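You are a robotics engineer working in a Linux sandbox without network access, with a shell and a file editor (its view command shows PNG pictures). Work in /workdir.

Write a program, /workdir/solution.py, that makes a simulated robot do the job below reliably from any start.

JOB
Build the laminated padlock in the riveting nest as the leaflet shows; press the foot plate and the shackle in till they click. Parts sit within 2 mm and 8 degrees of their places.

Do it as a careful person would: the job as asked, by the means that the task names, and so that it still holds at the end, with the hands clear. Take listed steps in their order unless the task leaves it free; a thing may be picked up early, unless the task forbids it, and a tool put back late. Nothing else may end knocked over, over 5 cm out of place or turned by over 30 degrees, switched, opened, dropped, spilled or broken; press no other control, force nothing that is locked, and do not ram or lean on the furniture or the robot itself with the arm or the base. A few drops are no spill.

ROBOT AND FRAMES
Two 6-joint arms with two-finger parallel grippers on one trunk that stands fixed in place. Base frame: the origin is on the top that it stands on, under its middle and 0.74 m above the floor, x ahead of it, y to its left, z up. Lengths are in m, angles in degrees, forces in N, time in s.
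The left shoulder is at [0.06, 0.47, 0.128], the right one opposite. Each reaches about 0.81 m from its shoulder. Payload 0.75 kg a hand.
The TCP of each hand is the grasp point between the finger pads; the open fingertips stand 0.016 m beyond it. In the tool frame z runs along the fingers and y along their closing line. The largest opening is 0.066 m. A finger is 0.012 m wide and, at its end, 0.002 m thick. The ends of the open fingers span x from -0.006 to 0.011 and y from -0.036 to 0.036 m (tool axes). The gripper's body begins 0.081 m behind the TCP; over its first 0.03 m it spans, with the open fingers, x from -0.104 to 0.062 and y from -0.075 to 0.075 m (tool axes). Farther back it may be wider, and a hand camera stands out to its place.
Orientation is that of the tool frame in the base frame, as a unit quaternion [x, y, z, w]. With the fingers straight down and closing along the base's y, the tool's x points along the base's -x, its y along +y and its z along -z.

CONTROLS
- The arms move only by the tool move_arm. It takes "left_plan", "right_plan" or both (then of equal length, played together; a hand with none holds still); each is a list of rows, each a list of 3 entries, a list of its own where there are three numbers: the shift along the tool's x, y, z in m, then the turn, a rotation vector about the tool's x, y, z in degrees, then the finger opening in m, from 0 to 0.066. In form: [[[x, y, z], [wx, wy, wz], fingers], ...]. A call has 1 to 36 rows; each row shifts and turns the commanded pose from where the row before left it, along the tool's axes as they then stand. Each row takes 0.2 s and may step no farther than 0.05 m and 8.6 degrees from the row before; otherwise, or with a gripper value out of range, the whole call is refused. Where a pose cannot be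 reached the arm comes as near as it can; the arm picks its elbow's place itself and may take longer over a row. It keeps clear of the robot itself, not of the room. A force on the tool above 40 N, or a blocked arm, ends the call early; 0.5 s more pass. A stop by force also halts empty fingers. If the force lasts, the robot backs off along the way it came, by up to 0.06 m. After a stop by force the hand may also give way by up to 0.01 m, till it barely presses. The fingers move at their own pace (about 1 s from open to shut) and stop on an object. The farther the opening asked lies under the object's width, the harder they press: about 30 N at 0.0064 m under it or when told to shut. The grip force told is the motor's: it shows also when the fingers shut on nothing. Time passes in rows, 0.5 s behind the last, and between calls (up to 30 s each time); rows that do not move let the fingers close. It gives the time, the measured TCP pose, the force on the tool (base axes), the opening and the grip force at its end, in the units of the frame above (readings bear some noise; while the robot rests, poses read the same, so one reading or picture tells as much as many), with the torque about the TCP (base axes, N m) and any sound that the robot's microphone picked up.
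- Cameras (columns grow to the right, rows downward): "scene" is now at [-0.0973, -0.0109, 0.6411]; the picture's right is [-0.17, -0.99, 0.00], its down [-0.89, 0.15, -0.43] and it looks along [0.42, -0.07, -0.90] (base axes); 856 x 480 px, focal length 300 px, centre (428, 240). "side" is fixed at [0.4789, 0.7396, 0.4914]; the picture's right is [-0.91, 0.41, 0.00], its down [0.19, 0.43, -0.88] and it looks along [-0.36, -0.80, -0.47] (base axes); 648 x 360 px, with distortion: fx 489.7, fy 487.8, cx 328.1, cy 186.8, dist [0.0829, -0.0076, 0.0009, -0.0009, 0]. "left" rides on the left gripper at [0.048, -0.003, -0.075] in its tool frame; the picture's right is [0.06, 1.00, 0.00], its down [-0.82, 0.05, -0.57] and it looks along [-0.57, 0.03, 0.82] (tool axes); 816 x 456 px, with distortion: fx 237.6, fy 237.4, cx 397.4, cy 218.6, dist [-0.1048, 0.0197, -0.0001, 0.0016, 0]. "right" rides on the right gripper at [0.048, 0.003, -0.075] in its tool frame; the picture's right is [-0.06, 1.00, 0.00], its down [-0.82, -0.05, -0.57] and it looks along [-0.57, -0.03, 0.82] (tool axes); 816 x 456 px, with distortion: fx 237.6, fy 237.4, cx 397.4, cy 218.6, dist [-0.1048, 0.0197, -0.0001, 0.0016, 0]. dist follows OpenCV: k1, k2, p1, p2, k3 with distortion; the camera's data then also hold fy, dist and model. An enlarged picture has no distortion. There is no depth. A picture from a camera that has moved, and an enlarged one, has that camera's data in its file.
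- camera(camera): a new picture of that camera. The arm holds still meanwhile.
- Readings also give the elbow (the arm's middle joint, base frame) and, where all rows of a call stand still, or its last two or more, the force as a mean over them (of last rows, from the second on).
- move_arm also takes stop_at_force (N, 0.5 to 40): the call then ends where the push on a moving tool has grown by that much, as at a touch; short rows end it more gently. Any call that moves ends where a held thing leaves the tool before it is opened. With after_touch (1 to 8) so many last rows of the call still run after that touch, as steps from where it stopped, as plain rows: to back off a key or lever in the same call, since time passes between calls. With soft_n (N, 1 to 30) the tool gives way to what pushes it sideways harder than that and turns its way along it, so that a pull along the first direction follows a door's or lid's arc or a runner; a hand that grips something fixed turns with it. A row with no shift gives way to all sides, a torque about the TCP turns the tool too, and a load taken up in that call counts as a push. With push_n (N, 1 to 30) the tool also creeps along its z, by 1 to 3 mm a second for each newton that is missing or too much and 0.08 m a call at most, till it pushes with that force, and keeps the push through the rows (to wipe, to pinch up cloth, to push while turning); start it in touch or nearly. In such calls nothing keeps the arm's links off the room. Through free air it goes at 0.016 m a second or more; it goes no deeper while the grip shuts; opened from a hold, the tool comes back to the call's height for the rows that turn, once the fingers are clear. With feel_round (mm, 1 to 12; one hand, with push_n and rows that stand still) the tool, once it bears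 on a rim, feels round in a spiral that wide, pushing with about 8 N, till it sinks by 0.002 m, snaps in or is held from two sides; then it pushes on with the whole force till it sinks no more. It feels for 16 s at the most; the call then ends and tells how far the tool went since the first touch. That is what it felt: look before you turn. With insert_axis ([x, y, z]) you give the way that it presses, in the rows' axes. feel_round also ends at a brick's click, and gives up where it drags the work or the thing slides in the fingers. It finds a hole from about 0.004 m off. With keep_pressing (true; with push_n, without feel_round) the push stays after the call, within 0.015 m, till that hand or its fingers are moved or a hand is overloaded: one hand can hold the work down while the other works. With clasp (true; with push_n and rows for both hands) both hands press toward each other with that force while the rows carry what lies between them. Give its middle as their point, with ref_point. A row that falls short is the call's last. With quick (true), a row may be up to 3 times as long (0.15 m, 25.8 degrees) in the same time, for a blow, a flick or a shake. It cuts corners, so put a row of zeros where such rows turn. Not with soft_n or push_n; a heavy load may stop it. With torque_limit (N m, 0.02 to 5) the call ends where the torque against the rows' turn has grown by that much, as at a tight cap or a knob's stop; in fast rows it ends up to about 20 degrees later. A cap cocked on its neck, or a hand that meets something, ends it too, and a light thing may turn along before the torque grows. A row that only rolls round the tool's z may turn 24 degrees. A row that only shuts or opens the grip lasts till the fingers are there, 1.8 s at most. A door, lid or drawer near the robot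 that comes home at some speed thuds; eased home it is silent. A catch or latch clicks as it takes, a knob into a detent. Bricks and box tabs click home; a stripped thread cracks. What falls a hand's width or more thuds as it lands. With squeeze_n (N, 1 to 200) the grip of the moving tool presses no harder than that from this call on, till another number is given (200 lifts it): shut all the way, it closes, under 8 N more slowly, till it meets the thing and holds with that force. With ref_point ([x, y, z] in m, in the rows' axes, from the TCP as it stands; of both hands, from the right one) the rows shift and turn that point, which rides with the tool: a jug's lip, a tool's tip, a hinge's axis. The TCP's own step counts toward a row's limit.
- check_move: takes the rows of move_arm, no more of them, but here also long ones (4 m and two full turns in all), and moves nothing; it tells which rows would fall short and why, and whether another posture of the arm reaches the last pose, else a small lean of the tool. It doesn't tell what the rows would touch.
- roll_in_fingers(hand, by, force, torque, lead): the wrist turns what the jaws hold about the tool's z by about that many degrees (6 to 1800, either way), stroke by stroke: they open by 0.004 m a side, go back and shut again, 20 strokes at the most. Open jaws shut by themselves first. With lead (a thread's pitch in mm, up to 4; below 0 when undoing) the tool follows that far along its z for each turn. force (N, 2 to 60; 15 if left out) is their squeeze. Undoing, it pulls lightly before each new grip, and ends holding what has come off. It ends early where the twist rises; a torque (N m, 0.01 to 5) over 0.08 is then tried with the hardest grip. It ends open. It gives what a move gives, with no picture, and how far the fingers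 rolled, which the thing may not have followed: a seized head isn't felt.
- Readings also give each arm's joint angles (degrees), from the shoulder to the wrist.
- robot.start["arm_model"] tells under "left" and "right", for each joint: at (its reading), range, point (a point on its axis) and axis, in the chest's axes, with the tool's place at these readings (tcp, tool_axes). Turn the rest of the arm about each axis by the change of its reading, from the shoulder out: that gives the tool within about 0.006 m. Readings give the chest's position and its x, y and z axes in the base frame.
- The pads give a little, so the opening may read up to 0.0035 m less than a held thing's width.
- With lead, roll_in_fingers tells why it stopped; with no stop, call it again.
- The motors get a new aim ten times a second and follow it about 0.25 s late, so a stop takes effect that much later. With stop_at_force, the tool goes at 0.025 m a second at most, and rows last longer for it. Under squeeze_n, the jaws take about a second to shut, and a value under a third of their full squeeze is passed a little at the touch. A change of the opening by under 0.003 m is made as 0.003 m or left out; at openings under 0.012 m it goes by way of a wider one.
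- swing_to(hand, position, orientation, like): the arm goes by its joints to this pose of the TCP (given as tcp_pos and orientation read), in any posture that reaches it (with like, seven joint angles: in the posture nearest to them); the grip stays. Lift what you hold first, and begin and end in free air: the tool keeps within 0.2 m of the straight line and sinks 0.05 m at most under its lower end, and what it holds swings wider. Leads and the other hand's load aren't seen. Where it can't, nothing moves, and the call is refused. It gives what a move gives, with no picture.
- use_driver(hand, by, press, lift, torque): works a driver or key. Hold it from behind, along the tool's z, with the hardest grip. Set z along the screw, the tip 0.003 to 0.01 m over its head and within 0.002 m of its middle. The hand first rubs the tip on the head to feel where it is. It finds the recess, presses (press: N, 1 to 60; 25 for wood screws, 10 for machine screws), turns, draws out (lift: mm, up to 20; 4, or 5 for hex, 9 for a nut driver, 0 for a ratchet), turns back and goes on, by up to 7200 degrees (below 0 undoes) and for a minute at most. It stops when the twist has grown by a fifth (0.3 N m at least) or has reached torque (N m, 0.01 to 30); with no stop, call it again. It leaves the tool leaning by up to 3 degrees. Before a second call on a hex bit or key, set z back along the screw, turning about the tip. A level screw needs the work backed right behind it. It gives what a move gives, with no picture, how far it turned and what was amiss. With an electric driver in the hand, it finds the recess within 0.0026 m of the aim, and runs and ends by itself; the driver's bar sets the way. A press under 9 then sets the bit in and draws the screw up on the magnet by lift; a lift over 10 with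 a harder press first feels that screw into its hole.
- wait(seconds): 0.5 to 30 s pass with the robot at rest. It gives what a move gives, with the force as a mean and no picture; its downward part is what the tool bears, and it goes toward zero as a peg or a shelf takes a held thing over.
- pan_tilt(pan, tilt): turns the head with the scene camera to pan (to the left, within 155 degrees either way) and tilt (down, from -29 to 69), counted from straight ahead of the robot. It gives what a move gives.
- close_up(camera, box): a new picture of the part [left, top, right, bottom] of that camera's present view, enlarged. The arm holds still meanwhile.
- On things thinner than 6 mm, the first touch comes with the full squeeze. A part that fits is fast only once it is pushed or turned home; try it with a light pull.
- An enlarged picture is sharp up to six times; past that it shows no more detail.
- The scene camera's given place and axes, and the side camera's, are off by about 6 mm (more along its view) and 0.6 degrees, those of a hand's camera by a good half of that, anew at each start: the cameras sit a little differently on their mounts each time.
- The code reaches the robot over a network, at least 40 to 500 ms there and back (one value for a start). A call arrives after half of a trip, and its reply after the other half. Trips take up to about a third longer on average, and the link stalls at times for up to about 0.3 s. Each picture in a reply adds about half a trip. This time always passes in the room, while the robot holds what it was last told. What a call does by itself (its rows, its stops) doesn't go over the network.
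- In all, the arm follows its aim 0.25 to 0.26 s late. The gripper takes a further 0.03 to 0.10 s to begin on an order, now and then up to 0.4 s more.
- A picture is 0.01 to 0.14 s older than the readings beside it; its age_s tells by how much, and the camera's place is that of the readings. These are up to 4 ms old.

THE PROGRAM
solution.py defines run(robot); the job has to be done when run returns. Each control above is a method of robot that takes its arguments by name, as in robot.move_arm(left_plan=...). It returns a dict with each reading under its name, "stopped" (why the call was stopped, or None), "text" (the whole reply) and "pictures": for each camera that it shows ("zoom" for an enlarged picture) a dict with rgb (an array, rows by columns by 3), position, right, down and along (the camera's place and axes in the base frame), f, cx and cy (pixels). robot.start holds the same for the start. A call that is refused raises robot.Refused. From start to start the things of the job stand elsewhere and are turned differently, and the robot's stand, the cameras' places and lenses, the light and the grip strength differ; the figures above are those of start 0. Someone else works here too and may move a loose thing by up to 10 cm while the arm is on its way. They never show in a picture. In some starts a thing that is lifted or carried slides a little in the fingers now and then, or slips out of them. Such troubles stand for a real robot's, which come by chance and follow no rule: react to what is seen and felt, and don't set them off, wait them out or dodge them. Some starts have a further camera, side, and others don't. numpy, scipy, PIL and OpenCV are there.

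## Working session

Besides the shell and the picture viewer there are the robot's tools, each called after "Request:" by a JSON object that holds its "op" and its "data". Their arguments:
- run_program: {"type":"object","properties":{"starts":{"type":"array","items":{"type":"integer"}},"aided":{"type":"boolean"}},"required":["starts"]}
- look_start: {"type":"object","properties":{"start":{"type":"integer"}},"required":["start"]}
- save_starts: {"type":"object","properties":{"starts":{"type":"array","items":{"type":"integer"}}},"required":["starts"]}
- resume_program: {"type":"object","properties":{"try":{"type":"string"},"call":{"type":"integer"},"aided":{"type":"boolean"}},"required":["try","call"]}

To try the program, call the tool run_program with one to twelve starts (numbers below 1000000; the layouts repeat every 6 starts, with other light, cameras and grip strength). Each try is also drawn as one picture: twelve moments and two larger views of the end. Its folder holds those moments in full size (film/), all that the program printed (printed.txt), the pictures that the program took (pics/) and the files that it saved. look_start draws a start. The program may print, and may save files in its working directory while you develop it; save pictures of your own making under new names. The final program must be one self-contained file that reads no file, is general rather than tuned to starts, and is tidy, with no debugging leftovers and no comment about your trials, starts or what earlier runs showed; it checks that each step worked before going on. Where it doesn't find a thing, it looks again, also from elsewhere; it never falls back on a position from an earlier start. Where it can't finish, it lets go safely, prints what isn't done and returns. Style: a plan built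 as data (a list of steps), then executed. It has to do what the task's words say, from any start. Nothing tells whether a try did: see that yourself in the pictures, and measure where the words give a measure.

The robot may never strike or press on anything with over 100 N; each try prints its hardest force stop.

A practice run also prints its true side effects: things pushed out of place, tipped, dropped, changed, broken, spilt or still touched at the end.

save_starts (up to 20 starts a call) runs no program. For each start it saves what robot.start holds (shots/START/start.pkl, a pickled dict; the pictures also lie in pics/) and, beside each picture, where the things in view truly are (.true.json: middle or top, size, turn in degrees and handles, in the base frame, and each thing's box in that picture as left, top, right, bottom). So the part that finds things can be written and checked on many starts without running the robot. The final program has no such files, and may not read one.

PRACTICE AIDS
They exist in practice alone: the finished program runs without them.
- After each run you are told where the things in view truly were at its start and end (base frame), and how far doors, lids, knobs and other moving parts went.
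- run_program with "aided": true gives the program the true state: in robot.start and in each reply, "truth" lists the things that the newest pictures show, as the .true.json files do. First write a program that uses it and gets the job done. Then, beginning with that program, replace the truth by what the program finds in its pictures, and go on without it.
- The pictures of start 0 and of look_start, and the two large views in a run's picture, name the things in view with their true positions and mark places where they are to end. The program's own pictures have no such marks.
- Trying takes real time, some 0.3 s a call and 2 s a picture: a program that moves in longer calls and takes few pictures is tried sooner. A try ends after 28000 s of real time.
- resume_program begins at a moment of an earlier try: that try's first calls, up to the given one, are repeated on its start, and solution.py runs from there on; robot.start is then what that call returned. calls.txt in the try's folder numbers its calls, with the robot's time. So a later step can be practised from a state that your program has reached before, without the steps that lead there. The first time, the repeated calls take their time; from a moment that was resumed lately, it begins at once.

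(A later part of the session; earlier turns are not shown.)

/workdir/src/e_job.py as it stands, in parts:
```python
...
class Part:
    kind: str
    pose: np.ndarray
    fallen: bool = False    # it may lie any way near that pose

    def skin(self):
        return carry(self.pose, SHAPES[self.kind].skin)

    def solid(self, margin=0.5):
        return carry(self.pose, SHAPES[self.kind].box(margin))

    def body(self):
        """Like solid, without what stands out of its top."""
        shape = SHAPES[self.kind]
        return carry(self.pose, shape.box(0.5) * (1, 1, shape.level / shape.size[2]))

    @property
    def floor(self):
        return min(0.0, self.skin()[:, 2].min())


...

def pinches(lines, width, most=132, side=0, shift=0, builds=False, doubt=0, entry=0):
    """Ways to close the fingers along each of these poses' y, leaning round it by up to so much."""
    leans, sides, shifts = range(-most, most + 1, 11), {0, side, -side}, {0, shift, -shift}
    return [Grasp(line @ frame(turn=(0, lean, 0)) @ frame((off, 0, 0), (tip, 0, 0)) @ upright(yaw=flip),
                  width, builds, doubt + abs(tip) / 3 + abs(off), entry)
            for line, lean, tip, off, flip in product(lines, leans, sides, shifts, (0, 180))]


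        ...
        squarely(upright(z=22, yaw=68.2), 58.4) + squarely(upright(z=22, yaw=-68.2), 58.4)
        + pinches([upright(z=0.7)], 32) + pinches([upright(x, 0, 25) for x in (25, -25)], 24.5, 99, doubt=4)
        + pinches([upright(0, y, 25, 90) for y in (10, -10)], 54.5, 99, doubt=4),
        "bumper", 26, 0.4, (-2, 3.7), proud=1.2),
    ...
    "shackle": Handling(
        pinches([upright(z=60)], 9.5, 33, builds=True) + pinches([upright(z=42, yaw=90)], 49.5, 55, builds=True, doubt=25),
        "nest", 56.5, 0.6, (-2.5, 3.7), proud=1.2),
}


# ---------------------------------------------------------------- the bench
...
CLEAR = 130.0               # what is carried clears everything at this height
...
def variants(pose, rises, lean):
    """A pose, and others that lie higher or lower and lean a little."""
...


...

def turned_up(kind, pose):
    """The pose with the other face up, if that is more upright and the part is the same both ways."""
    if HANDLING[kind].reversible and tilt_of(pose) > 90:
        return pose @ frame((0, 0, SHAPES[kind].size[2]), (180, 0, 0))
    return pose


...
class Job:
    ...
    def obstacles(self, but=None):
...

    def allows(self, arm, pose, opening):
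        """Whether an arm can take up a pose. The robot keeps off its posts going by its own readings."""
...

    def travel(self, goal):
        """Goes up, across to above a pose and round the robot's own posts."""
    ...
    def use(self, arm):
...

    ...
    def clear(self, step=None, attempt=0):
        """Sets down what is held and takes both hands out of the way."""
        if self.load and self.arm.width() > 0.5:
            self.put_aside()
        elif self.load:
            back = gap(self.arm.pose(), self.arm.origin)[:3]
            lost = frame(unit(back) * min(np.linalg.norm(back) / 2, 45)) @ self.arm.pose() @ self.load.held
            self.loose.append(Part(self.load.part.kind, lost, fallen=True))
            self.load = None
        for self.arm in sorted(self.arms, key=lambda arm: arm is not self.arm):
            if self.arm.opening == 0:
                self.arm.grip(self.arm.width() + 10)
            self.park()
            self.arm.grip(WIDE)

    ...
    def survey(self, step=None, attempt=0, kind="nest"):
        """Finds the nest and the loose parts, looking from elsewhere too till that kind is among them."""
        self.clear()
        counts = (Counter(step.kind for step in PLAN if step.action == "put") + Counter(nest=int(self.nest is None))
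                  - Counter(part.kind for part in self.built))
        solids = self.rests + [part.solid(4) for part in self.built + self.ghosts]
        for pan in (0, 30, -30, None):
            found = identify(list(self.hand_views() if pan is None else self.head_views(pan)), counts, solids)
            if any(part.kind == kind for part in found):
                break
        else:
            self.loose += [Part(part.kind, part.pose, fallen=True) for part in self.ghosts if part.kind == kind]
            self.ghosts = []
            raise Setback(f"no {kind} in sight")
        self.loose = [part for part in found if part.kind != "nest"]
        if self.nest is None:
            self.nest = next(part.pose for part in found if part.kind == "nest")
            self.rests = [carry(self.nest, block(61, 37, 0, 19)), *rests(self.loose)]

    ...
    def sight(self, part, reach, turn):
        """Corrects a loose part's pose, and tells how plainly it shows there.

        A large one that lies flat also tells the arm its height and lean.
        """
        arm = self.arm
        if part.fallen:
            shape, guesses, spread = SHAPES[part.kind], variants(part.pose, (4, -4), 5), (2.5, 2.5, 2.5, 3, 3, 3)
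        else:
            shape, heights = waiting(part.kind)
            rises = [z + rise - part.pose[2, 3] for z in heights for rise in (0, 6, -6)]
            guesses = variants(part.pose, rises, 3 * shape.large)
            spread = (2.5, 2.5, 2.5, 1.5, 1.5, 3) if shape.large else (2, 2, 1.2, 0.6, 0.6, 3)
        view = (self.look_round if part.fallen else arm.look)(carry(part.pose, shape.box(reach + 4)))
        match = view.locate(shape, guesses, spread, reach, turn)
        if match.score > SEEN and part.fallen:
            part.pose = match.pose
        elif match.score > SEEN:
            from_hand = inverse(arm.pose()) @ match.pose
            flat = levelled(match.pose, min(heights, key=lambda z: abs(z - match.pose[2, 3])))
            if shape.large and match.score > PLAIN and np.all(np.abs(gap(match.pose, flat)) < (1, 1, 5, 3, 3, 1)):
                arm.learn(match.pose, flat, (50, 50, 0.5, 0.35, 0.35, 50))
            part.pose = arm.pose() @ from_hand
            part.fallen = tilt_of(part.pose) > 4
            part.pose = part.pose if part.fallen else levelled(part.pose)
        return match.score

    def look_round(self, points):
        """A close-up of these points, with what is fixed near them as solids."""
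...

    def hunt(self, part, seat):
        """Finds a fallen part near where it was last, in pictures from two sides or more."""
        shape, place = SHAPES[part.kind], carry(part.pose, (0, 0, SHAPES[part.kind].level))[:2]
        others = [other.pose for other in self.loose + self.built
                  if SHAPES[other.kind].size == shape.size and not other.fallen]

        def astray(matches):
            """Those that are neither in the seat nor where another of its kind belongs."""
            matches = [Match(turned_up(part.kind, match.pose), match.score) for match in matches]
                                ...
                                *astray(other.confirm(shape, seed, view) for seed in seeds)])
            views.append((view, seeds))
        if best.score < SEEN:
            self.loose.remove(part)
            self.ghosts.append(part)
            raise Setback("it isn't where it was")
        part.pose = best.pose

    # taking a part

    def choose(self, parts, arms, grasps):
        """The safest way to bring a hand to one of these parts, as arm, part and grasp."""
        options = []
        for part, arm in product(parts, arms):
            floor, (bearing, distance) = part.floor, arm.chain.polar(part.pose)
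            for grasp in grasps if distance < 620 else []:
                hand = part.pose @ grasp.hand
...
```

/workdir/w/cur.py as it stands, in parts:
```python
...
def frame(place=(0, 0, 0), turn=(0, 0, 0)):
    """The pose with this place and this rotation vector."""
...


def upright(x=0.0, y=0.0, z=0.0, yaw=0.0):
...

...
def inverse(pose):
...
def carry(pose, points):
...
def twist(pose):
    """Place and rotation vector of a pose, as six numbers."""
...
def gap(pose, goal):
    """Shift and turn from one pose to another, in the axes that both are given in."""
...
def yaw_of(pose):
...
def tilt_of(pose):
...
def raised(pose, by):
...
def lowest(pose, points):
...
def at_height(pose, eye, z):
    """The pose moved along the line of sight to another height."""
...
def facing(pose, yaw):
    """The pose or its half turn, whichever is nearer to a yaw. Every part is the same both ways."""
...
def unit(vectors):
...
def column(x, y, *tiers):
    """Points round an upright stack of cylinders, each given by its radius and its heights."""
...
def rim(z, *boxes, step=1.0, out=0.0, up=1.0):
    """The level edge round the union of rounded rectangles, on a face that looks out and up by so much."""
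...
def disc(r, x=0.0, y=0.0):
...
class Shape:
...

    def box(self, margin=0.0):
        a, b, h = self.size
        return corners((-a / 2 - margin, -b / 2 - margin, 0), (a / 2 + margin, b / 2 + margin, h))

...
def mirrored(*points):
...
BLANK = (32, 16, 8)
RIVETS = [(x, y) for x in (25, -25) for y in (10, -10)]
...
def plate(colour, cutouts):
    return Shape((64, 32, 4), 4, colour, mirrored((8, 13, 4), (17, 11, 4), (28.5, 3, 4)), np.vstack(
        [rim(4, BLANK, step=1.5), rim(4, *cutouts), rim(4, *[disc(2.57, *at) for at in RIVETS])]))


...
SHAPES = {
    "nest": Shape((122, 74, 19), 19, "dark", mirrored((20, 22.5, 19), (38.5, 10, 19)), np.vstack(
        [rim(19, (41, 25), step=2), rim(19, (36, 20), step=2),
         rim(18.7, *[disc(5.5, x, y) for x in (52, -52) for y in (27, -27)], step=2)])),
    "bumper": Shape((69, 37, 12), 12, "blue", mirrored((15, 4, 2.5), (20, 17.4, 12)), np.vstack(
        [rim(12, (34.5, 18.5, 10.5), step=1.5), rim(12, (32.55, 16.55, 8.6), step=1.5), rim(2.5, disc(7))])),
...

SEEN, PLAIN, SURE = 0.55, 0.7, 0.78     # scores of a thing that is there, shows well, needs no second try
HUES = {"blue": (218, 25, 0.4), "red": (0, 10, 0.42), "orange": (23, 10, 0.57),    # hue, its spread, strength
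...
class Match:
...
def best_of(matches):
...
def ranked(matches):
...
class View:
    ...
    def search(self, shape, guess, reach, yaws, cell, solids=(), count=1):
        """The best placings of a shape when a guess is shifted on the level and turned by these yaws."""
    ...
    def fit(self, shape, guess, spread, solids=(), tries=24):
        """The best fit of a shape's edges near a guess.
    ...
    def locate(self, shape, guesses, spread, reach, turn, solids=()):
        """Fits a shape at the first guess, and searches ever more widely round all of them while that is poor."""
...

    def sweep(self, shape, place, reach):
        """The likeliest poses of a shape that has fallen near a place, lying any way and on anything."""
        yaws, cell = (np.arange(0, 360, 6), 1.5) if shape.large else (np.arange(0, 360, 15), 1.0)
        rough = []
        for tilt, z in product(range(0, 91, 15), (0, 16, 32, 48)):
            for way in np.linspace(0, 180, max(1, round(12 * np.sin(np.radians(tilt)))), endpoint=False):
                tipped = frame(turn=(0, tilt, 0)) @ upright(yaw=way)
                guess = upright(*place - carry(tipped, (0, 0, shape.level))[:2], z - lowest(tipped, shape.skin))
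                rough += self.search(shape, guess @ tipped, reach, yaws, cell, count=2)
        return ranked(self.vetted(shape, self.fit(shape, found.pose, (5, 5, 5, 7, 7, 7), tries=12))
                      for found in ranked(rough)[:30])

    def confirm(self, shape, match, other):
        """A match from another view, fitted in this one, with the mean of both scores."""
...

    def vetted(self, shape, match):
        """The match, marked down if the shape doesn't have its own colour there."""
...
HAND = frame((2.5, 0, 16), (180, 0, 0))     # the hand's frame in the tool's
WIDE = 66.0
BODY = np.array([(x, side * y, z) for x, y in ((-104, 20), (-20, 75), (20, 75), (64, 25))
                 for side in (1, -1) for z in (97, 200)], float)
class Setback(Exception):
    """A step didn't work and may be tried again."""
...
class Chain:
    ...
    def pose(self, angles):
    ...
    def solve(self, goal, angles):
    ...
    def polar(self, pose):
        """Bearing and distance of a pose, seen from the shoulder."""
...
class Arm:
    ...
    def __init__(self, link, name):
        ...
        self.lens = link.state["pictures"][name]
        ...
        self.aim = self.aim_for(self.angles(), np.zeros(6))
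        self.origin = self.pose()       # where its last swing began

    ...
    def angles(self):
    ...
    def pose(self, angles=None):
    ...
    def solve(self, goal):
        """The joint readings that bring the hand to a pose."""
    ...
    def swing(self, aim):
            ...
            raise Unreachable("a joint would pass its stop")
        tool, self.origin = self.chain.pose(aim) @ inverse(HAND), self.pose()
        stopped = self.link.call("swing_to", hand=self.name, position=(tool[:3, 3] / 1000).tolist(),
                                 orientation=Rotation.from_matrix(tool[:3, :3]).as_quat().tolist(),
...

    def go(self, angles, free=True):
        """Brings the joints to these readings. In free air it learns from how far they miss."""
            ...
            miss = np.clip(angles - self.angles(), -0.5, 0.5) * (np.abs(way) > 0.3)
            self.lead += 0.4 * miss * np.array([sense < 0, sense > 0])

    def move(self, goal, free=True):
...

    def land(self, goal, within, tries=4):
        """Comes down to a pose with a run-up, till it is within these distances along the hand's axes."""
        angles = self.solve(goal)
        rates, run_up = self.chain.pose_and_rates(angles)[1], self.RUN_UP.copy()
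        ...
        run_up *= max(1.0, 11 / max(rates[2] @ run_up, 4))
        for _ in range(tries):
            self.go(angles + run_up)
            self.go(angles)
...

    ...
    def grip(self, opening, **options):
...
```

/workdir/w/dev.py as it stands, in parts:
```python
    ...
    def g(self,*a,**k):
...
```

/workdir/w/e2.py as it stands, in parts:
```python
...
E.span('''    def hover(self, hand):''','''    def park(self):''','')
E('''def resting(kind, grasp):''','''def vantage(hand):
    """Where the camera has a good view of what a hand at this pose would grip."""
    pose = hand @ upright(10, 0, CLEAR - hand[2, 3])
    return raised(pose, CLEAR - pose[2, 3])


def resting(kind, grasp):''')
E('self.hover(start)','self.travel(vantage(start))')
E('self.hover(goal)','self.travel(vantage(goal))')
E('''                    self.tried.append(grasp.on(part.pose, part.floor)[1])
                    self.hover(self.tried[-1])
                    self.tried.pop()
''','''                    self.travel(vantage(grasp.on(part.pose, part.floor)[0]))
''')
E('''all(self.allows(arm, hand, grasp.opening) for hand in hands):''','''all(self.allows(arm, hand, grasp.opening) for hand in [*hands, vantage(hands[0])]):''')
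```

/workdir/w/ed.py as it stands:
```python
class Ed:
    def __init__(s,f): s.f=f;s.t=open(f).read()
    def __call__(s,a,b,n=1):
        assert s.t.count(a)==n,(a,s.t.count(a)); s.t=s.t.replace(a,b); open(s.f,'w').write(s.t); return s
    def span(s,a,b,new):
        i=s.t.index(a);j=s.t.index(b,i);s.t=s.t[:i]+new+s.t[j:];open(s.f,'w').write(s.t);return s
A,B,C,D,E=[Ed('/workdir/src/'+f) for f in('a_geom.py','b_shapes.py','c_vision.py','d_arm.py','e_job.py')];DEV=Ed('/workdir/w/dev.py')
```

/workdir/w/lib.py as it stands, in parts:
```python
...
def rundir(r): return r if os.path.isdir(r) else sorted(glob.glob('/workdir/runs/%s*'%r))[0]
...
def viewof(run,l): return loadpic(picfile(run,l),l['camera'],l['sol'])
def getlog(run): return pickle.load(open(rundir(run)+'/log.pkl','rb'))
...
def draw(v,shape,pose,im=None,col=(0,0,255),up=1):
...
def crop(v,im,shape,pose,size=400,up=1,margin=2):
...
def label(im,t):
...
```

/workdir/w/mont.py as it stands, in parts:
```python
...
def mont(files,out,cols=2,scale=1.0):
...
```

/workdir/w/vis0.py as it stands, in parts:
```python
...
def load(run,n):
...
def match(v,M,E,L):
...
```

```bash
cd /workdir && grep -E "STEP 1[45]|survey|inspect" runs/037_start46/trace.txt | awk '$1>490 && $1<800' | cut -c1-220; awk '$1>=765 && $1<=773' runs/037_start46/trace.txt | cut -c1-110 | head -40
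```

```text
492   inspect dog 0.61 [ 0.2  0.1 -0.1  0.  -0.4  0.2]
492 STEP 14 put latch plate 40.5 t=714 cpu=264
571   inspect latch plate 0.74 [ 0.1 -0.1 -2.8  0.4 -0.1  0.3]
582   survey nest(106,5,89) shle(21,196,75) late(235,-224,159) shte(280,-111,161) shte(257,-167,155) late(133,-190,60)
620   inspect latch plate 0.76 [ 0.3 -0.5 -2.8  0.3 -0.1  0.1]
687   inspect latch plate 0.46 [-0.5 -0.1  0.2  0.3  0.3  0.2]
698   survey nest(106,5,89) shle(21,196,75) late(235,-224,159) shte(280,-111,161) shte(257,-168,155) late(133,-190,90)
735   inspect latch plate 0.63 [-1.4 -0.3  0.9  0.6  0.2  0.3]
735 STEP 15 put latch plate 44.5 t=1122 cpu=422
762   inspect latch plate 0.60 [-1.1 -0.3 -2.   0.4 -0.6  0.3]
787   inspect latch plate 0.58 [-1.1 -0.2 -2.   0.3 -0.7  0.3]
767   hunt latch plate 0.33 [-0.2  0.6 -1.3  1.   0.6 -0.1]
767   hunt latch plate 0.35 [ 0.5 -0.9  0.6  0.2 -1.2 -0.8]
769   hunt latch plate 0.27 [ 1.2 -0.8 -0.3  0.2 -0.1 -0.6]
769   hunt latch plate 0.37 [ 1.  -0.4 -1.3  0.1 -0.6 -0.6]
769   confirm 0.73+0.51 [ 234.  -299.5   14.4] tilt 91
771   hunt latch plate 0.34 [ 0.4  0.6 -0.9 -0.6  0.6  0.1]
771   hunt latch plate 0.34 [-0.2 -0.2 -1.4  0.5  0.2 -2.6]
773   hunt latch plate 0.26 [1.4 1.6 0.7 0.3 0.2 0.1]
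773   hunt latch plate 0.33 [ 1.1  0.9  0.6  0.8  0.2 -0.2]
773   confirm 0.73+0.51 [ 230.4 -296.5   22.1] tilt 89
773   confirm 0.37+0.63 [ 233.2 -226.4   29.1] tilt 7
773   confirm 0.47+0.73 [ 216.9 -290.6   28.3] tilt 59
773   confirm 0.50+0.64 [ 210.6 -204.2   19.9] tilt 67
773   hunt ('latch plate', array([ 230.5, -297.6,   14.3]), 'tilt 88')
773 TAKE right latch plate [ 230.5 -297.6   14.3] r244 roll16 lean1 side1 rel90 w 4 False doubt 10 room 7
```

```bash
cd /workdir && cat > w/t42.py <<'EOF'
from lib import *
import time
run=rundir('037_start46');L=getlog(run)['log'];S=SHAPES['latch plate'];ims=[]
for n in (767,769,771,773):
    l=next(l for l in L if l['t']=='sight' and l['n']==n and l['tag']=='hunt');v=viewof(run,l)
    m=v.locate(S,variants(upright(238,-228,18,160),(6,-6),3),(3,3,3,3,3,3),28,30)
    t=time.time();s=v.sweep(S,l['guess'][:2,3],70)
    print(n,'%.2f'%m.score,m.pose[:3,3],tilt_of(m.pose),yaw_of(m.pose),'sweep %.0fs'%(time.time()-t),[('%.2f'%x.score,x.pose[:3,3].round(),int(tilt_of(x.pose))) for x in s[:3]],l['guess'][:3,3])
    ims.append(draw(v,S,m.pose))
mont(ims,'/workdir/w/m.png',2)
EOF
cd w && python3 t42.py
```

```text
767 0.86 [ 236.06 -230.16   18.47] 1.037008206386017 159.31424717256925 sweep 38s [('0.49', array([ 237., -301.,   42.]), 78), ('0.44', array([ 202., -289.,   30.]), 67), ('0.44', array([ 205., -292.,   48.]), 70)] [ 236.27 -229.93   43.18]
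769 0.84 [ 235.65 -230.3    18.45] 0.8578664756839454 159.1563312426271 sweep 39s [('0.81', array([ 219., -292.,   19.]), 59), ('0.45', array([ 211., -308.,   25.]), 56), ('0.42', array([ 179., -269.,   37.]), 60)] [ 236.27 -229.93   43.18]
771 0.86 [ 236.38 -230.88   18.62] 0.5887947100309062 159.0922591129896 sweep 40s [('0.47', array([ 255., -286.,   37.]), 54), ('0.46', array([ 247., -289.,   28.]), 61), ('0.46', array([ 241., -307.,   29.]), 57)] [ 236.27 -229.93   43.18]
773 0.82 [ 235.87 -230.05   18.71] 0.47255475768935823 159.0878104178234 sweep 40s [('0.49', array([ 209., -204.,   19.]), 66), ('0.48', array([ 191., -242.,   42.]), 55), ('0.46', array([ 226., -279.,   25.]), 54)] [ 236.27 -229.93   43.18]
```

View /workdir/w/m.png

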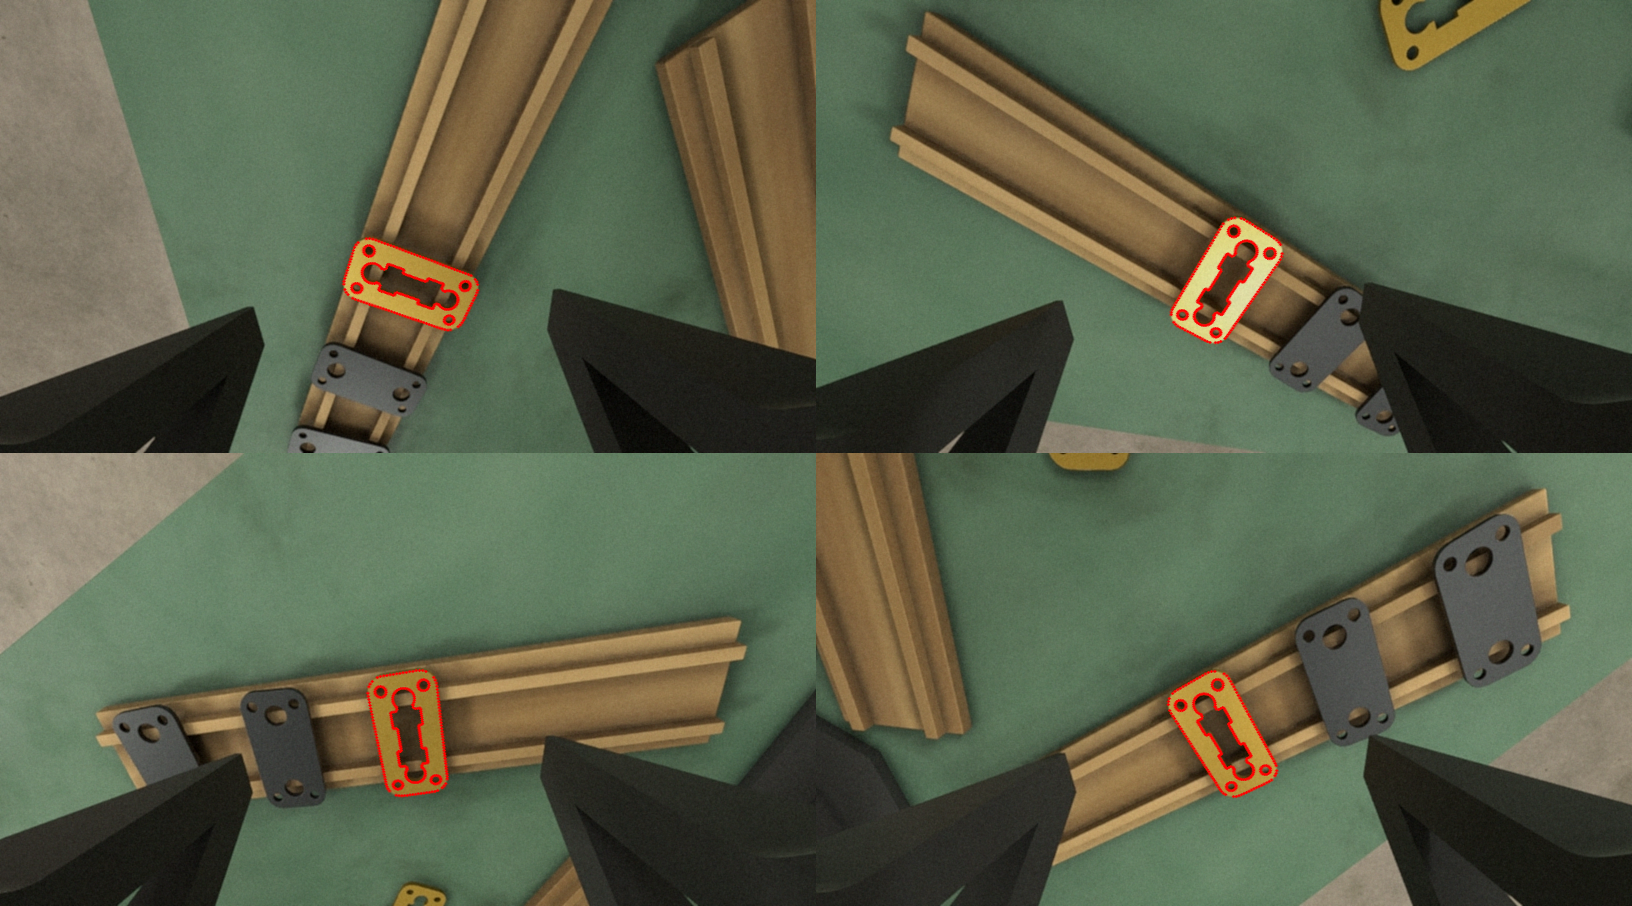

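```bash
cd /workdir && python3 w/zm.py 4 400 40 037_start46:620 037_start46:687 037_start46:735 037_start46:762 037_start40:638 037_start40:732 037_start40:836 037_start40:929; grep -E "above|shake|land" runs/037_start46/trace.txt | awk '$1>=635 && $1<=675' | cut -c1-100 | uniq
```

```text
644   land [0.4 0.3 0.1]
645   above [ 0.6  0.2 15.  -0.2 -0.5 -0.2]
646   above [-0.5  0.2  4.7 -0.1  0.1  0. ]
648   shake ((1.0,), {})
648   above [-0.6  0.1  5.  -0.2  0.3  0.2]
649   above [-0.7  0.2  4.5  0.3  0.4  0.2]
651   shake ((1.125,), {})
651   above [-0.7  0.2  4.8  0.1  0.5  0.3]
652   above [-0.7  0.2  4.9  0.2  0.3  0.1]
654   shake ((1.25,), {})
654   above [-0.8  0.3  4.9  0.   0.3  0.4]
655   above [-0.8  0.4  4.5 -0.1  0.4  0.1]
657   shake ((1.375,), {})
657   above [-0.8  0.6  4.8 -0.1  0.6  0.3]
658   above [-0.8  0.5  4.8 -0.1  0.2  0. ]
660   shake ((1.5,), {})
660   above [-0.8  0.5  4.9  0.1  0.2  0.2]
661   above [-0.7  0.4  4.2  0.   0.3  0.1]
663   shake ((1.625,), {})
663   above [-0.8  0.3  4.5 -0.2  0.6  0.2]
664   above [-0.7  0.2  4.7  0.3  0.3  0. ]
666   shake ((1.75,), {})
666   above [-0.9  0.3  4.9  0.2  0.3  0.2]
667   above [-0.9  0.6  4.4 -0.2  0.5  0.1]
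669   shake ((1.875,), {})
674   land [-0.2 -0.5  0.5]
```

View /workdir/w/m.png

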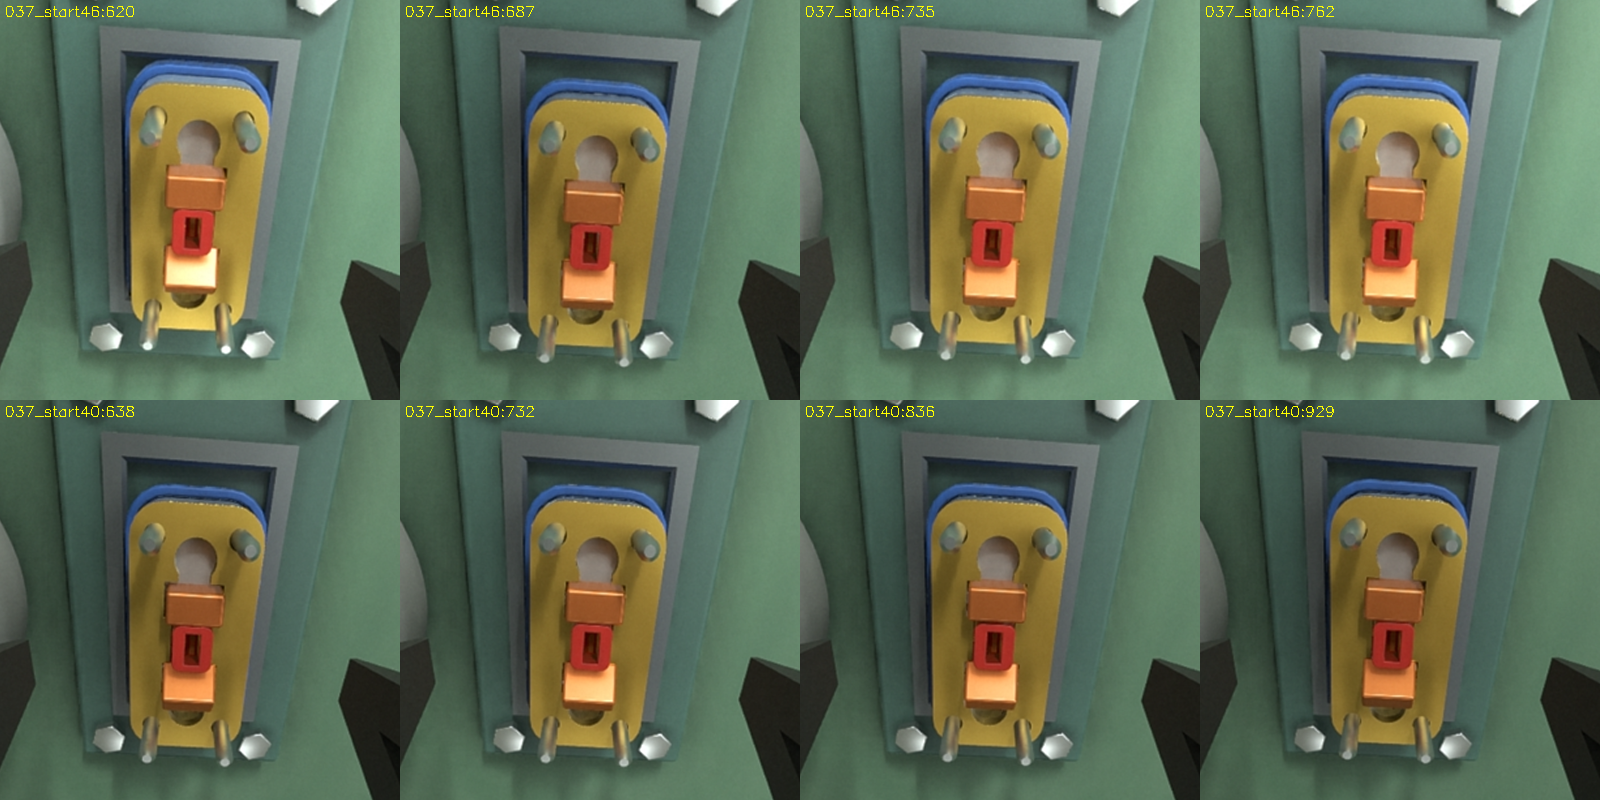

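```bash
cd /workdir && cat > w/t43.py <<'EOF'
from lib import *
import time
kind=sys.argv[1];S=SHAPES[kind];ims=[]
for run in sorted(glob.glob('/workdir/runs/037*')):
    L=getlog(run)['log']
    for l in L:
        if l['t']=='sight' and l['tag']=='inspect' and l['kind']==kind:
            v=viewof(run,l);g=l['guess']
            nest=max((x for x in L if x['t']=='sight' and x['n']==l['n'] and x['kind']=='nest'),key=lambda x:x['score'])['pose']
            top={'core':24.5,'cam':36.5,'dog':36.5}[kind]
            sol=[carry(nest@upright(z=top),SHAPES['latch plate'].box())]+([Part('cam',nest@upright(z=36.5)).body()] if kind=='dog' else [])
            m0=v.vetted(S,v.fit(S,g,(0.7,0.7,3,2,2,1.5),tries=36))
            m=v.vetted(S,v.fit(S,g,(0.7,0.7,3,2,2,1.5),sol,tries=36))
            mid=np.array([0,0,S.size[2]/2])
            T=best_of(v.vetted(S,v.fit(S,g@frame(mid+(0,0,1),(0,p,0))@frame(-mid),(1.5,0.7,1.5,2,10,1.5),sol,tries=12)) for p in (-80,-55,-30,30,55,80))
            side='near' if np.linalg.norm(g[:2,3]-v.camera[:2,3])<np.linalg.norm(nest[:2,3]-v.camera[:2,3]) else 'far '
            print(run[-2:],l['n'],side,'old %.2f new %.2f'%(m0.score,m.score),twist(inverse(g)@m.pose)[:3].round(1),'tipped %.2f'%T.score,int(twist(inverse(g)@T.pose)[4]))
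            ims.append(label(crop(v,draw(v,S,m.pose,up=2),S,g,200,2,3),'%s:%d'%(run[-2:],l['n'])))
mont(ims,'/workdir/w/m.png',8)
EOF
cd w && python3 t43.py dog
```

```text
36 419 near old 0.75 new 0.84 [ 0.4 -0.3 -1.1] tipped 0.84 80
36 450 far  old 0.73 new 0.84 [ 0.1  0.4 -0.3] tipped 0.82 60
37 383 near old 0.80 new 0.84 [ 0.4 -0.2 -1.1] tipped 0.80 80
37 417 far  old 0.81 new 0.92 [ 0.2 -0.3 -0.5] tipped 0.87 -55
38 400 near old 0.85 new 0.89 [ 0.  -0.5 -0.9] tipped 0.81 77
38 432 far  old 0.77 new 0.87 [ 0.1 -0.   0.1] tipped 0.87 61
40 378 near old 0.81 new 0.88 [ 0.3 -0.3 -1.5] tipped 0.77 79
40 432 near old 0.41 new 0.39 [ 0.3 -0.2  2.1] tipped 0.65 82
40 471 far  old 0.71 new 0.84 [ 0.1 -0.1  0.2] tipped 0.93 -56
41 524 near old 0.74 new 0.76 [-0.1 -0.4  1.1] tipped 0.70 -58
41 554 far  old 0.74 new 0.89 [0.1 0.1 0.2] tipped 0.84 -56
42 424 near old 0.78 new 0.84 [ 0.2 -0.3 -1.4] tipped 0.79 79
42 454 far  old 0.77 new 0.88 [0.2 0.  0.4] tipped 0.88 -55
43 380 near old 0.82 new 0.89 [ 0.2 -0.3 -1.6] tipped 0.73 80
43 410 far  old 0.73 new 0.82 [ 0.2  0.  -0.4] tipped 0.85 60
44 394 near old 0.85 new 0.90 [-0.   0.1 -1.5] tipped 0.77 78
44 426 far  old 0.73 new 0.84 [ 0.1  0.3 -0.1] tipped 0.87 -55
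45 401 far  old 0.72 new 0.82 [-0.1 -0.4 -0.4] tipped 0.84 -25
45 445 far  old 0.31 new 0.35 [-0.1 -0.3  1.6] tipped 0.42 25
45 474 far  old 0.29 new 0.34 [-0.1 -0.4  1.6] tipped 0.41 25
45 546 near old 0.78 new 0.85 [-0.3 -0.6 -1.2] tipped 0.74 -26
46 374 near old 0.83 new 0.90 [ 0.1  0.1 -1.7] tipped 0.77 79
46 411 near old 0.27 new 0.31 [-0.5  0.2 -0.8] tipped 0.59 82
46 492 far  old 0.59 new 0.80 [ 0.2  0.1 -0.1] tipped 0.81 79
47 469 near old 0.81 new 0.89 [ 0.2 -0.2 -1.6] tipped 0.82 80
47 501 far  old 0.72 new 0.87 [ 0.  -0.5 -0.3] tipped 0.79 24
```

View /workdir/w/m.png

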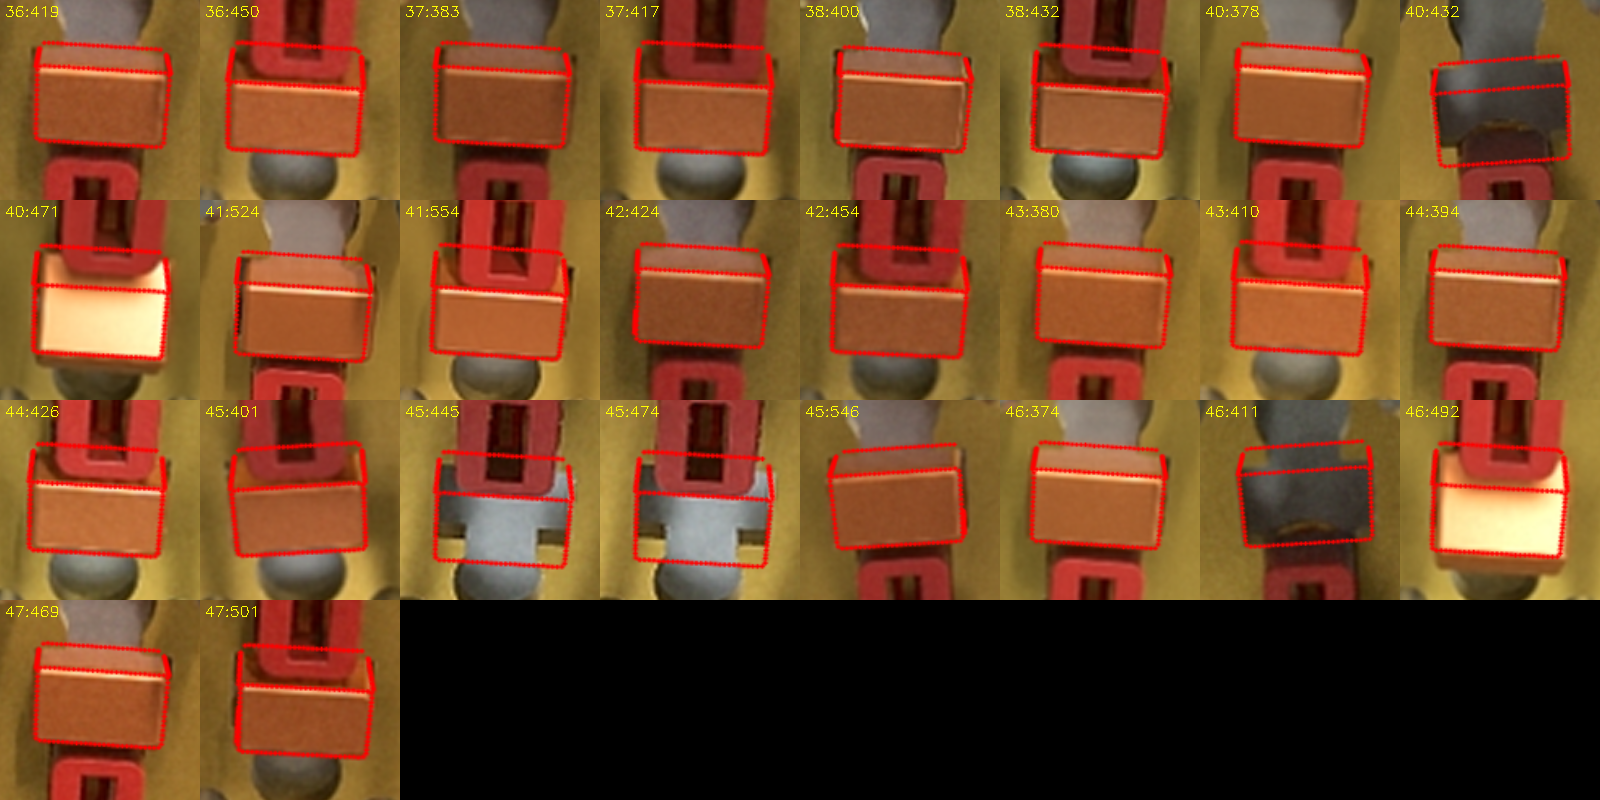

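```bash
cd /workdir/w && cp -r ../src ../old/src_037 && cat > e3.py <<'EOF'
from ed import *
# arm
D('''            self.lead += 0.4 * miss * np.array([sense < 0, sense > 0])
''','''            self.lead = np.clip(self.lead + 0.4 * miss * np.array([sense < 0, sense > 0]), -0.55, 0.55)
''')
D('''    def land(self, goal, within, tries=4):
        """Comes down to a pose with a run-up, till it is within these distances along the hand's axes."""
''','''    def land(self, goal, within, slant=(0, 0)):
        """Comes down to a pose with a run-up, till it is within these distances along the hand's axes."""
''')
D('''        for _ in range(tries):
            self.go(angles + run_up)''','''        run_up[3:5] += np.linalg.solve(rates[:2, 3:5], slant) * (rates[2] @ run_up)
        for _ in range(4):
            self.go(angles + run_up)''')
D('''        self.origin = self.pose()       # where its last swing began''','''        self.origin = self.angles()     # where its last swing began''')
D('''inverse(HAND), self.pose()
        stopped''','''inverse(HAND), self.angles()
        stopped''')
D('''    def go(self, angles, free=True):''','''    def trail(self):
        """Places that the hand passed over in its last swing, backward from where it is."""
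        count = 1 + round(np.hypot(*gap(self.pose(), self.pose(self.origin))[:2]) / 90)
        return [self.pose(angles)[:2, 3] for angles in np.linspace(self.angles(), self.origin, count)]

    def go(self, angles, free=True):''')
# shapes
B('''    return Shape((64, 32, 4), 4, colour, mirrored((8, 13, 4), (17, 11, 4), (28.5, 3, 4)), np.vstack(
        [rim(4, BLANK, step=1.5), rim(4, *cutouts), rim(4, *[disc(2.57, *at) for at in RIVETS])]))
''','''    """A plate's top face, which tells nothing when it is seen from a low angle."""
    holes = [disc(2.57, *at) for at in RIVETS]
    return Shape((64, 32, 4), 4, colour, mirrored((8, 13, 4), (17, 11, 4), (28.5, 3, 4)), np.vstack(
        [rim(4, BLANK, step=1.5, up=0.35), rim(4, *cutouts, up=0.35), rim(4, *holes, up=0.35)]))
''')
# vision
C('''SEEN, PLAIN, SURE = 0.55, 0.7, 0.78     # scores of a thing that is there, shows well, needs no second try''',
'''# Scores of a thing that may be there, is there, shows well, needs no second try.
FAINT, SEEN, PLAIN, SURE = 0.33, 0.55, 0.7, 0.78''')
C.span('''    def sweep(self''','''    def confirm(''','''    def sweep(self, shape, place, reach, tilt, heights):
        """The likeliest poses of a shape that lies tilted by so much near a place, on something so high."""
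        yaws, cell = (np.arange(0, 360, 6), 1.5) if shape.large else (np.arange(0, 360, 15), 1.0)
        rough, ways = [], np.linspace(0, 180, max(1, round(12 * np.sin(np.radians(tilt)))), endpoint=False)
        for way, z in product(ways, heights):
            tipped = frame(turn=(0, tilt, 0)) @ upright(yaw=way)
            guess = upright(*place - shape.place(tipped), z - lowest(tipped, shape.skin)) @ tipped
            rough += self.search(shape, guess, reach, yaws, cell, count=3)
        return [self.vetted(shape, self.fit(shape, found.pose, (5, 5, 5, 7, 7, 7), tries=12))
                for found in ranked(rough)[:8]]

''')
B('''    def box(self, margin=0.0):''','''    def place(self, pose):
        """Where on the bench it is at a pose."""
        return carry(pose, (0, 0, self.level))[:2]

    def box(self, margin=0.0):''')
EOF
python3 e3.py && cat > t44.py <<'EOF'
from lib import *
import cProfile,pstats
run=rundir('037_start46');L=getlog(run)['log'];S=SHAPES[sys.argv[1]]
l=next(l for l in L if l['t']=='sight' and l['n']==769 and l['tag']=='hunt');v=viewof(run,l)
def f():
    for tilt in map(int,sys.argv[2:]):
        s=ranked(v.sweep(S,l['guess'][:2,3],70,tilt,(0,16)))
        print(tilt,[('%.2f'%x.score,x.pose[:3,3].round(),int(tilt_of(x.pose))) for x in s[:2]])
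cProfile.run('f()','/tmp/prof');pstats.Stats('/tmp/prof').sort_stats('cumtime').print_stats(14)
EOF
python3 t44.py "latch plate" 0 15 30 60 90 | cut -c1-150 | grep -v "^$"; python3 t44.py shackle 90 | cut -c1-150 | grep -v "^$" | head -16
```

```text
0 [('0.84', array([ 236., -230.,   19.]), 1), ('0.58', array([ 247., -229.,    0.]), 1)]
15 [('0.81', array([ 234., -231.,   22.]), 2), ('0.81', array([ 236., -230.,   18.]), 4)]
30 [('0.67', array([ 239., -229.,   14.]), 29), ('0.65', array([ 238., -229.,   13.]), 28)]
60 [('0.57', array([ 234., -229.,   26.]), 59), ('0.42', array([ 224., -228.,   42.]), 56)]
90 [('0.32', array([ 221., -279.,   38.]), 89), ('0.26', array([ 221., -255.,   34.]), 84)]
Sun Jan  3 09:24:54 2027    /tmp/prof
         3893847 function calls (3893815 primitive calls) in 15.950 seconds
   Ordered by: cumulative time
   List reduced from 244 to 14 due to restriction <14>
   ncalls  tottime  percall  cumtime  percall filename:lineno(function)
        1    0.000    0.000   15.950   15.950 {built-in method builtins.exec}
        1    0.000    0.000   15.950   15.950 <string>:1(<module>)
        1    0.000    0.000   15.950   15.950 /workdir/w/t44.py:5(f)
        5    0.011    0.002   15.947    3.189 /workdir/src/c_vision.py:144(sweep)
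       64    0.357    0.006   11.348    0.177 /workdir/src/c_vision.py:60(search)
     3840    6.587    0.002    6.587    0.002 {matchTemplate}
       38    0.021    0.001    4.574    0.120 /workdir/src/c_vision.py:114(fit)
      456    0.399    0.001    4.458    0.010 /workdir/src/c_vision.py:167(refine)
     2431    1.474    0.001    3.169    0.001 /workdir/src/a_geom.py:126(hidden)
   130867    2.223    0.000    2.223    0.000 {method 'reduce' of 'numpy.ufunc' objects}
     6207    0.258    0.000    1.040    0.000 /workdir/src/b_shapes.py:88(seen_from)
    20857    0.012    0.000    0.857    0.000 {method 'max' of 'numpy.ndarray' objects}
90 [('0.64', array([ 216., -323.,   24.]), 91), ('0.60', array([ 172., -304.,   25.]), 88)]
Sun Jan  3 09:25:07 2027    /tmp/prof
         1718013 function calls (1718005 primitive calls) in 11.333 seconds
   Ordered by: cumulative time
   List reduced from 243 to 14 due to restriction <14>
   ncalls  tottime  percall  cumtime  percall filename:lineno(function)
        1    0.000    0.000   11.333   11.333 {built-in method builtins.exec}
        1    0.000    0.000   11.332   11.332 <string>:1(<module>)
        1    0.000    0.000   11.332   11.332 /workdir/w/t44.py:5(f)
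        1    0.004    0.004   11.332   11.332 /workdir/src/c_vision.py:144(sweep)
       24    0.188    0.008    8.615    0.359 /workdir/src/c_vision.py:60(search)
     1440    3.427    0.002    3.427    0.002 {matchTemplate}
     2112    0.754    0.000    3.343    0.002 /workdir/src/b_shapes.py:136(seen_from)
    51500    2.876    0.000    2.876    0.000 {method 'reduce' of 'numpy.ufunc' objects}
        8    0.007    0.001    2.708    0.338 /workdir/src/c_vision.py:114(fit)
       96    0.147    0.002    2.679    0.028 /workdir/src/c_vision.py:167(refine)
```

```bash
cd /workdir/w && cat > e4.py <<'EOF'
from ed import *
E('''    fallen: bool = False    # it may lie any way near that pose
''','''    fallen: bool = False    # it may lie any way near that pose
    trail: tuple = ()       # or near one of these places
''')
D('''        return [self.pose(angles)[:2, 3] for angles in np.linspace(self.angles(), self.origin, count)]''',
'''        return tuple(self.pose(angles)[:2, 3] for angles in np.linspace(self.angles(), self.origin, count))''')
E('''side=0, shift=0, builds=False, doubt=0, entry=0):''','''side=0, shift=0, depth=0, builds=False, doubt=0, entry=0):''')
E('frame((off, 0, 0), (tip, 0, 0))','frame((off, 0, -depth), (tip, 0, 0))')
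E('''24.5, 99, doubt=4)''','''24.5, 99, depth=3, doubt=4)''')
E('''54.5, 99, doubt=4)''','''54.5, 99, depth=3, doubt=4)''')
E('''        pinches([upright(z=60)], 9.5, 33, builds=True) + pinches([upright(z=42, yaw=90)], 49.5, 55, builds=True, doubt=25),
''','''        pinches([upright(z=60)], 9.5, 33, builds=True)
        + pinches([upright(z=44, yaw=90)], 49.5, 55, depth=4, builds=True, doubt=25)
        + pinches([upright(z=36, yaw=90)], 49.5, 176, depth=4)
        + pinches([upright(x, 0, 36, 90) for x in (20, -20)], 9.5, 132, depth=4, doubt=10),
''')
E.span('''def resting(kind, grasp):''','''def turned_up(''','''def resting(kind, grasp):
    """The pose in which a part held so can be set on the bench, as upright as the hand's body lets it.

    The shackle can't stand, and lies with its legs along x.
    """
    points = np.vstack([SHAPES[kind].skin, carry(grasp.hand, grasp.tips)])
    axis = unit(np.cross(grasp.hand[:3, 2], (0, 0, 1)))
    poses = [frame(turn=axis * angle) for angle in range(0, 180, 3)]
    if kind == "shackle":
        poses[:0] = [frame(turn=(0, -90, 0)) @ upright(yaw=yaw) for yaw in (90, -90)]
    poses = (raised(pose, 0.3 - lowest(pose, points)) for pose in poses)
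    return next(pose for pose in poses if lowest(pose @ grasp.hand, BODY) > 13)


def lies_at(pose, place, within):
    """Whether a pose is about that of a known place, or under it."""
    miss = gap(place, facing(pose, yaw_of(place)))
    return miss[2] < 2.7 and np.all(np.abs(miss[[0, 1, 3, 4, 5]]) < (within, within, 6, 6, 12))


''')
E('''            back = gap(self.arm.pose(), self.arm.origin)[:3]
            lost = frame(unit(back) * min(np.linalg.norm(back) / 2, 45)) @ self.arm.pose() @ self.load.held
            self.loose.append(Part(self.load.part.kind, lost, fallen=True))
''','''            self.loose.append(Part(self.load.part.kind, self.arm.pose() @ self.load.held, True, self.arm.trail()))
''')
E('''Part(part.kind, part.pose, fallen=True) for part in self.ghosts''','''Part(kind, part.pose, True, part.trail) for part in self.ghosts''')
E('''for z in heights for rise in (0, 6, -6)]''','''for z in heights for rise in {0, 6 * shape.large, -6 * shape.large}]''')
E('''        match = view.locate(shape, guesses, spread, reach, turn)
        if match.score > SEEN and part.fallen:
            part.pose = match.pose
''','''        match = view.locate(shape, guesses, spread, reach, turn)
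        if match.score > SEEN and part.fallen:
            part.pose = self.grounded(part, view, match).pose
''')
E.span('''    def hunt(self''','''    # taking a part''','''    def peer(self, place, reach, turn):
        """A picture of what lies round a place, from another side at each turn."""
        over = upright(*place)
        self.use(min(self.arms, key=lambda arm: arm.chain.polar(over)[1] - 50 * (arm is self.arm)))
        sides = [over @ upright(yaw=self.arm.chain.polar(over)[0] + 180 + yaw) for yaw in (40, -40, 100, -100)]
        hands = [side @ frame((back, 0, 0), (0, lean, 0)) @ upright(z=CLEAR + 10)
                 for (lean, back), side in product(((0, 45), (0, 0), (-20, 0), (0, -60)), sides)]
        hands = [hand for hand in hands if self.allows(self.arm, hand, WIDE)][:4] or hands[-1:]
        self.arm.grip(WIDE)
        self.travel(hands[turn % len(hands)])
        return self.look_round(column(*place, (reach, 0, 30)))

    def support(self, part, place, reach):
        """The greatest height at which a part can lie on something so near a place."""
        points = self.obstacles(but=part)[len(self.posts):]
        return (points[np.linalg.norm(points[:, :2] - place, axis=1) < reach, 2] + 3).max(initial=0)

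    def grounded(self, part, view, match):
        """A match, fitted anew along the line of sight if the part would float or lie in the bench."""
        shape, pose = SHAPES[part.kind], turned_up(part.kind, match.pose)
        low = lowest(pose, shape.skin)
        rise = np.clip(low, 0, self.support(part, shape.place(pose), max(shape.size) / 2 + 20)) - low
        if abs(rise) < 2:
            return Match(pose, match.score)
        guess = at_height(pose, view.camera[:3, 3], pose[2, 3] + rise)
        return view.vetted(shape, view.fit(shape, guess, (1.2, 1.2, 1.2, 4, 4, 4), tries=12))

    def astray(self, part, seat, matches):
        """The matches that are neither in the part's seat nor of a like part that lies where it belongs."""
        shape = SHAPES[part.kind]
        known = [(seat, 5)] + [(other.pose, 5 if other in self.built else 28) for other in self.loose + self.built
                               if SHAPES[other.kind].size == shape.size and not other.fallen]
        settled = [match for match in matches if any(lies_at(match.pose, *place) for place in known)]
        return ranked(match for match in matches if match.score > FAINT and not any(
            other.score >= match.score and np.hypot(*gap(other.pose, match.pose)[:2]) < shape.size[0] / 3
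            for other in settled))

    def hunt(self, part, seat):
        """Finds a fallen part near where it may have got to, in pictures from two sides or more."""
        shape, views, best, lead = SHAPES[part.kind], [], Match(part.pose, 0.0), SEEN
        places = list(part.trail or [shape.place(part.pose)]) * 2
        while places and best.score < PLAIN:
            place, matches = places.pop(0), []
            view = self.peer(place, 70 + shape.size[0] / 2, len(views))
            heights = np.arange(0, min(self.support(part, place, 100), 60) + 8, 15)
            for tilt in range(0, 91, 15):
                matches += [self.grounded(part, view, match) for match in view.sweep(shape, place, 70, tilt, heights)]
                seeds = self.astray(part, seat, matches)[:6]
                if shape.large and seeds and seeds[0].score > SURE:
                    break
            for other, other_seeds in views:
                pairs = [(view, seed, other) for seed in other_seeds] + [(other, seed, view) for seed in seeds]
                best = best_of([best, *self.astray(part, seat, [
                    self.grounded(part, here, here.confirm(shape, seed, there)) for here, seed, there in pairs])])
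            views.append((view, seeds))
            if seeds and seeds[0].score > lead:
                lead, places = seeds[0].score + 0.03, [shape.place(seeds[0].pose), *places]
        if best.score < SEEN:
            self.miss(part)
        part.pose, part.trail = best.pose, ()

    def miss(self, part):
        self.loose.remove(part)
        self.ghosts.append(part)
        raise Setback("it isn't where it was")

''')
EOF
python3 e4.py
```

```text
(no output)
```

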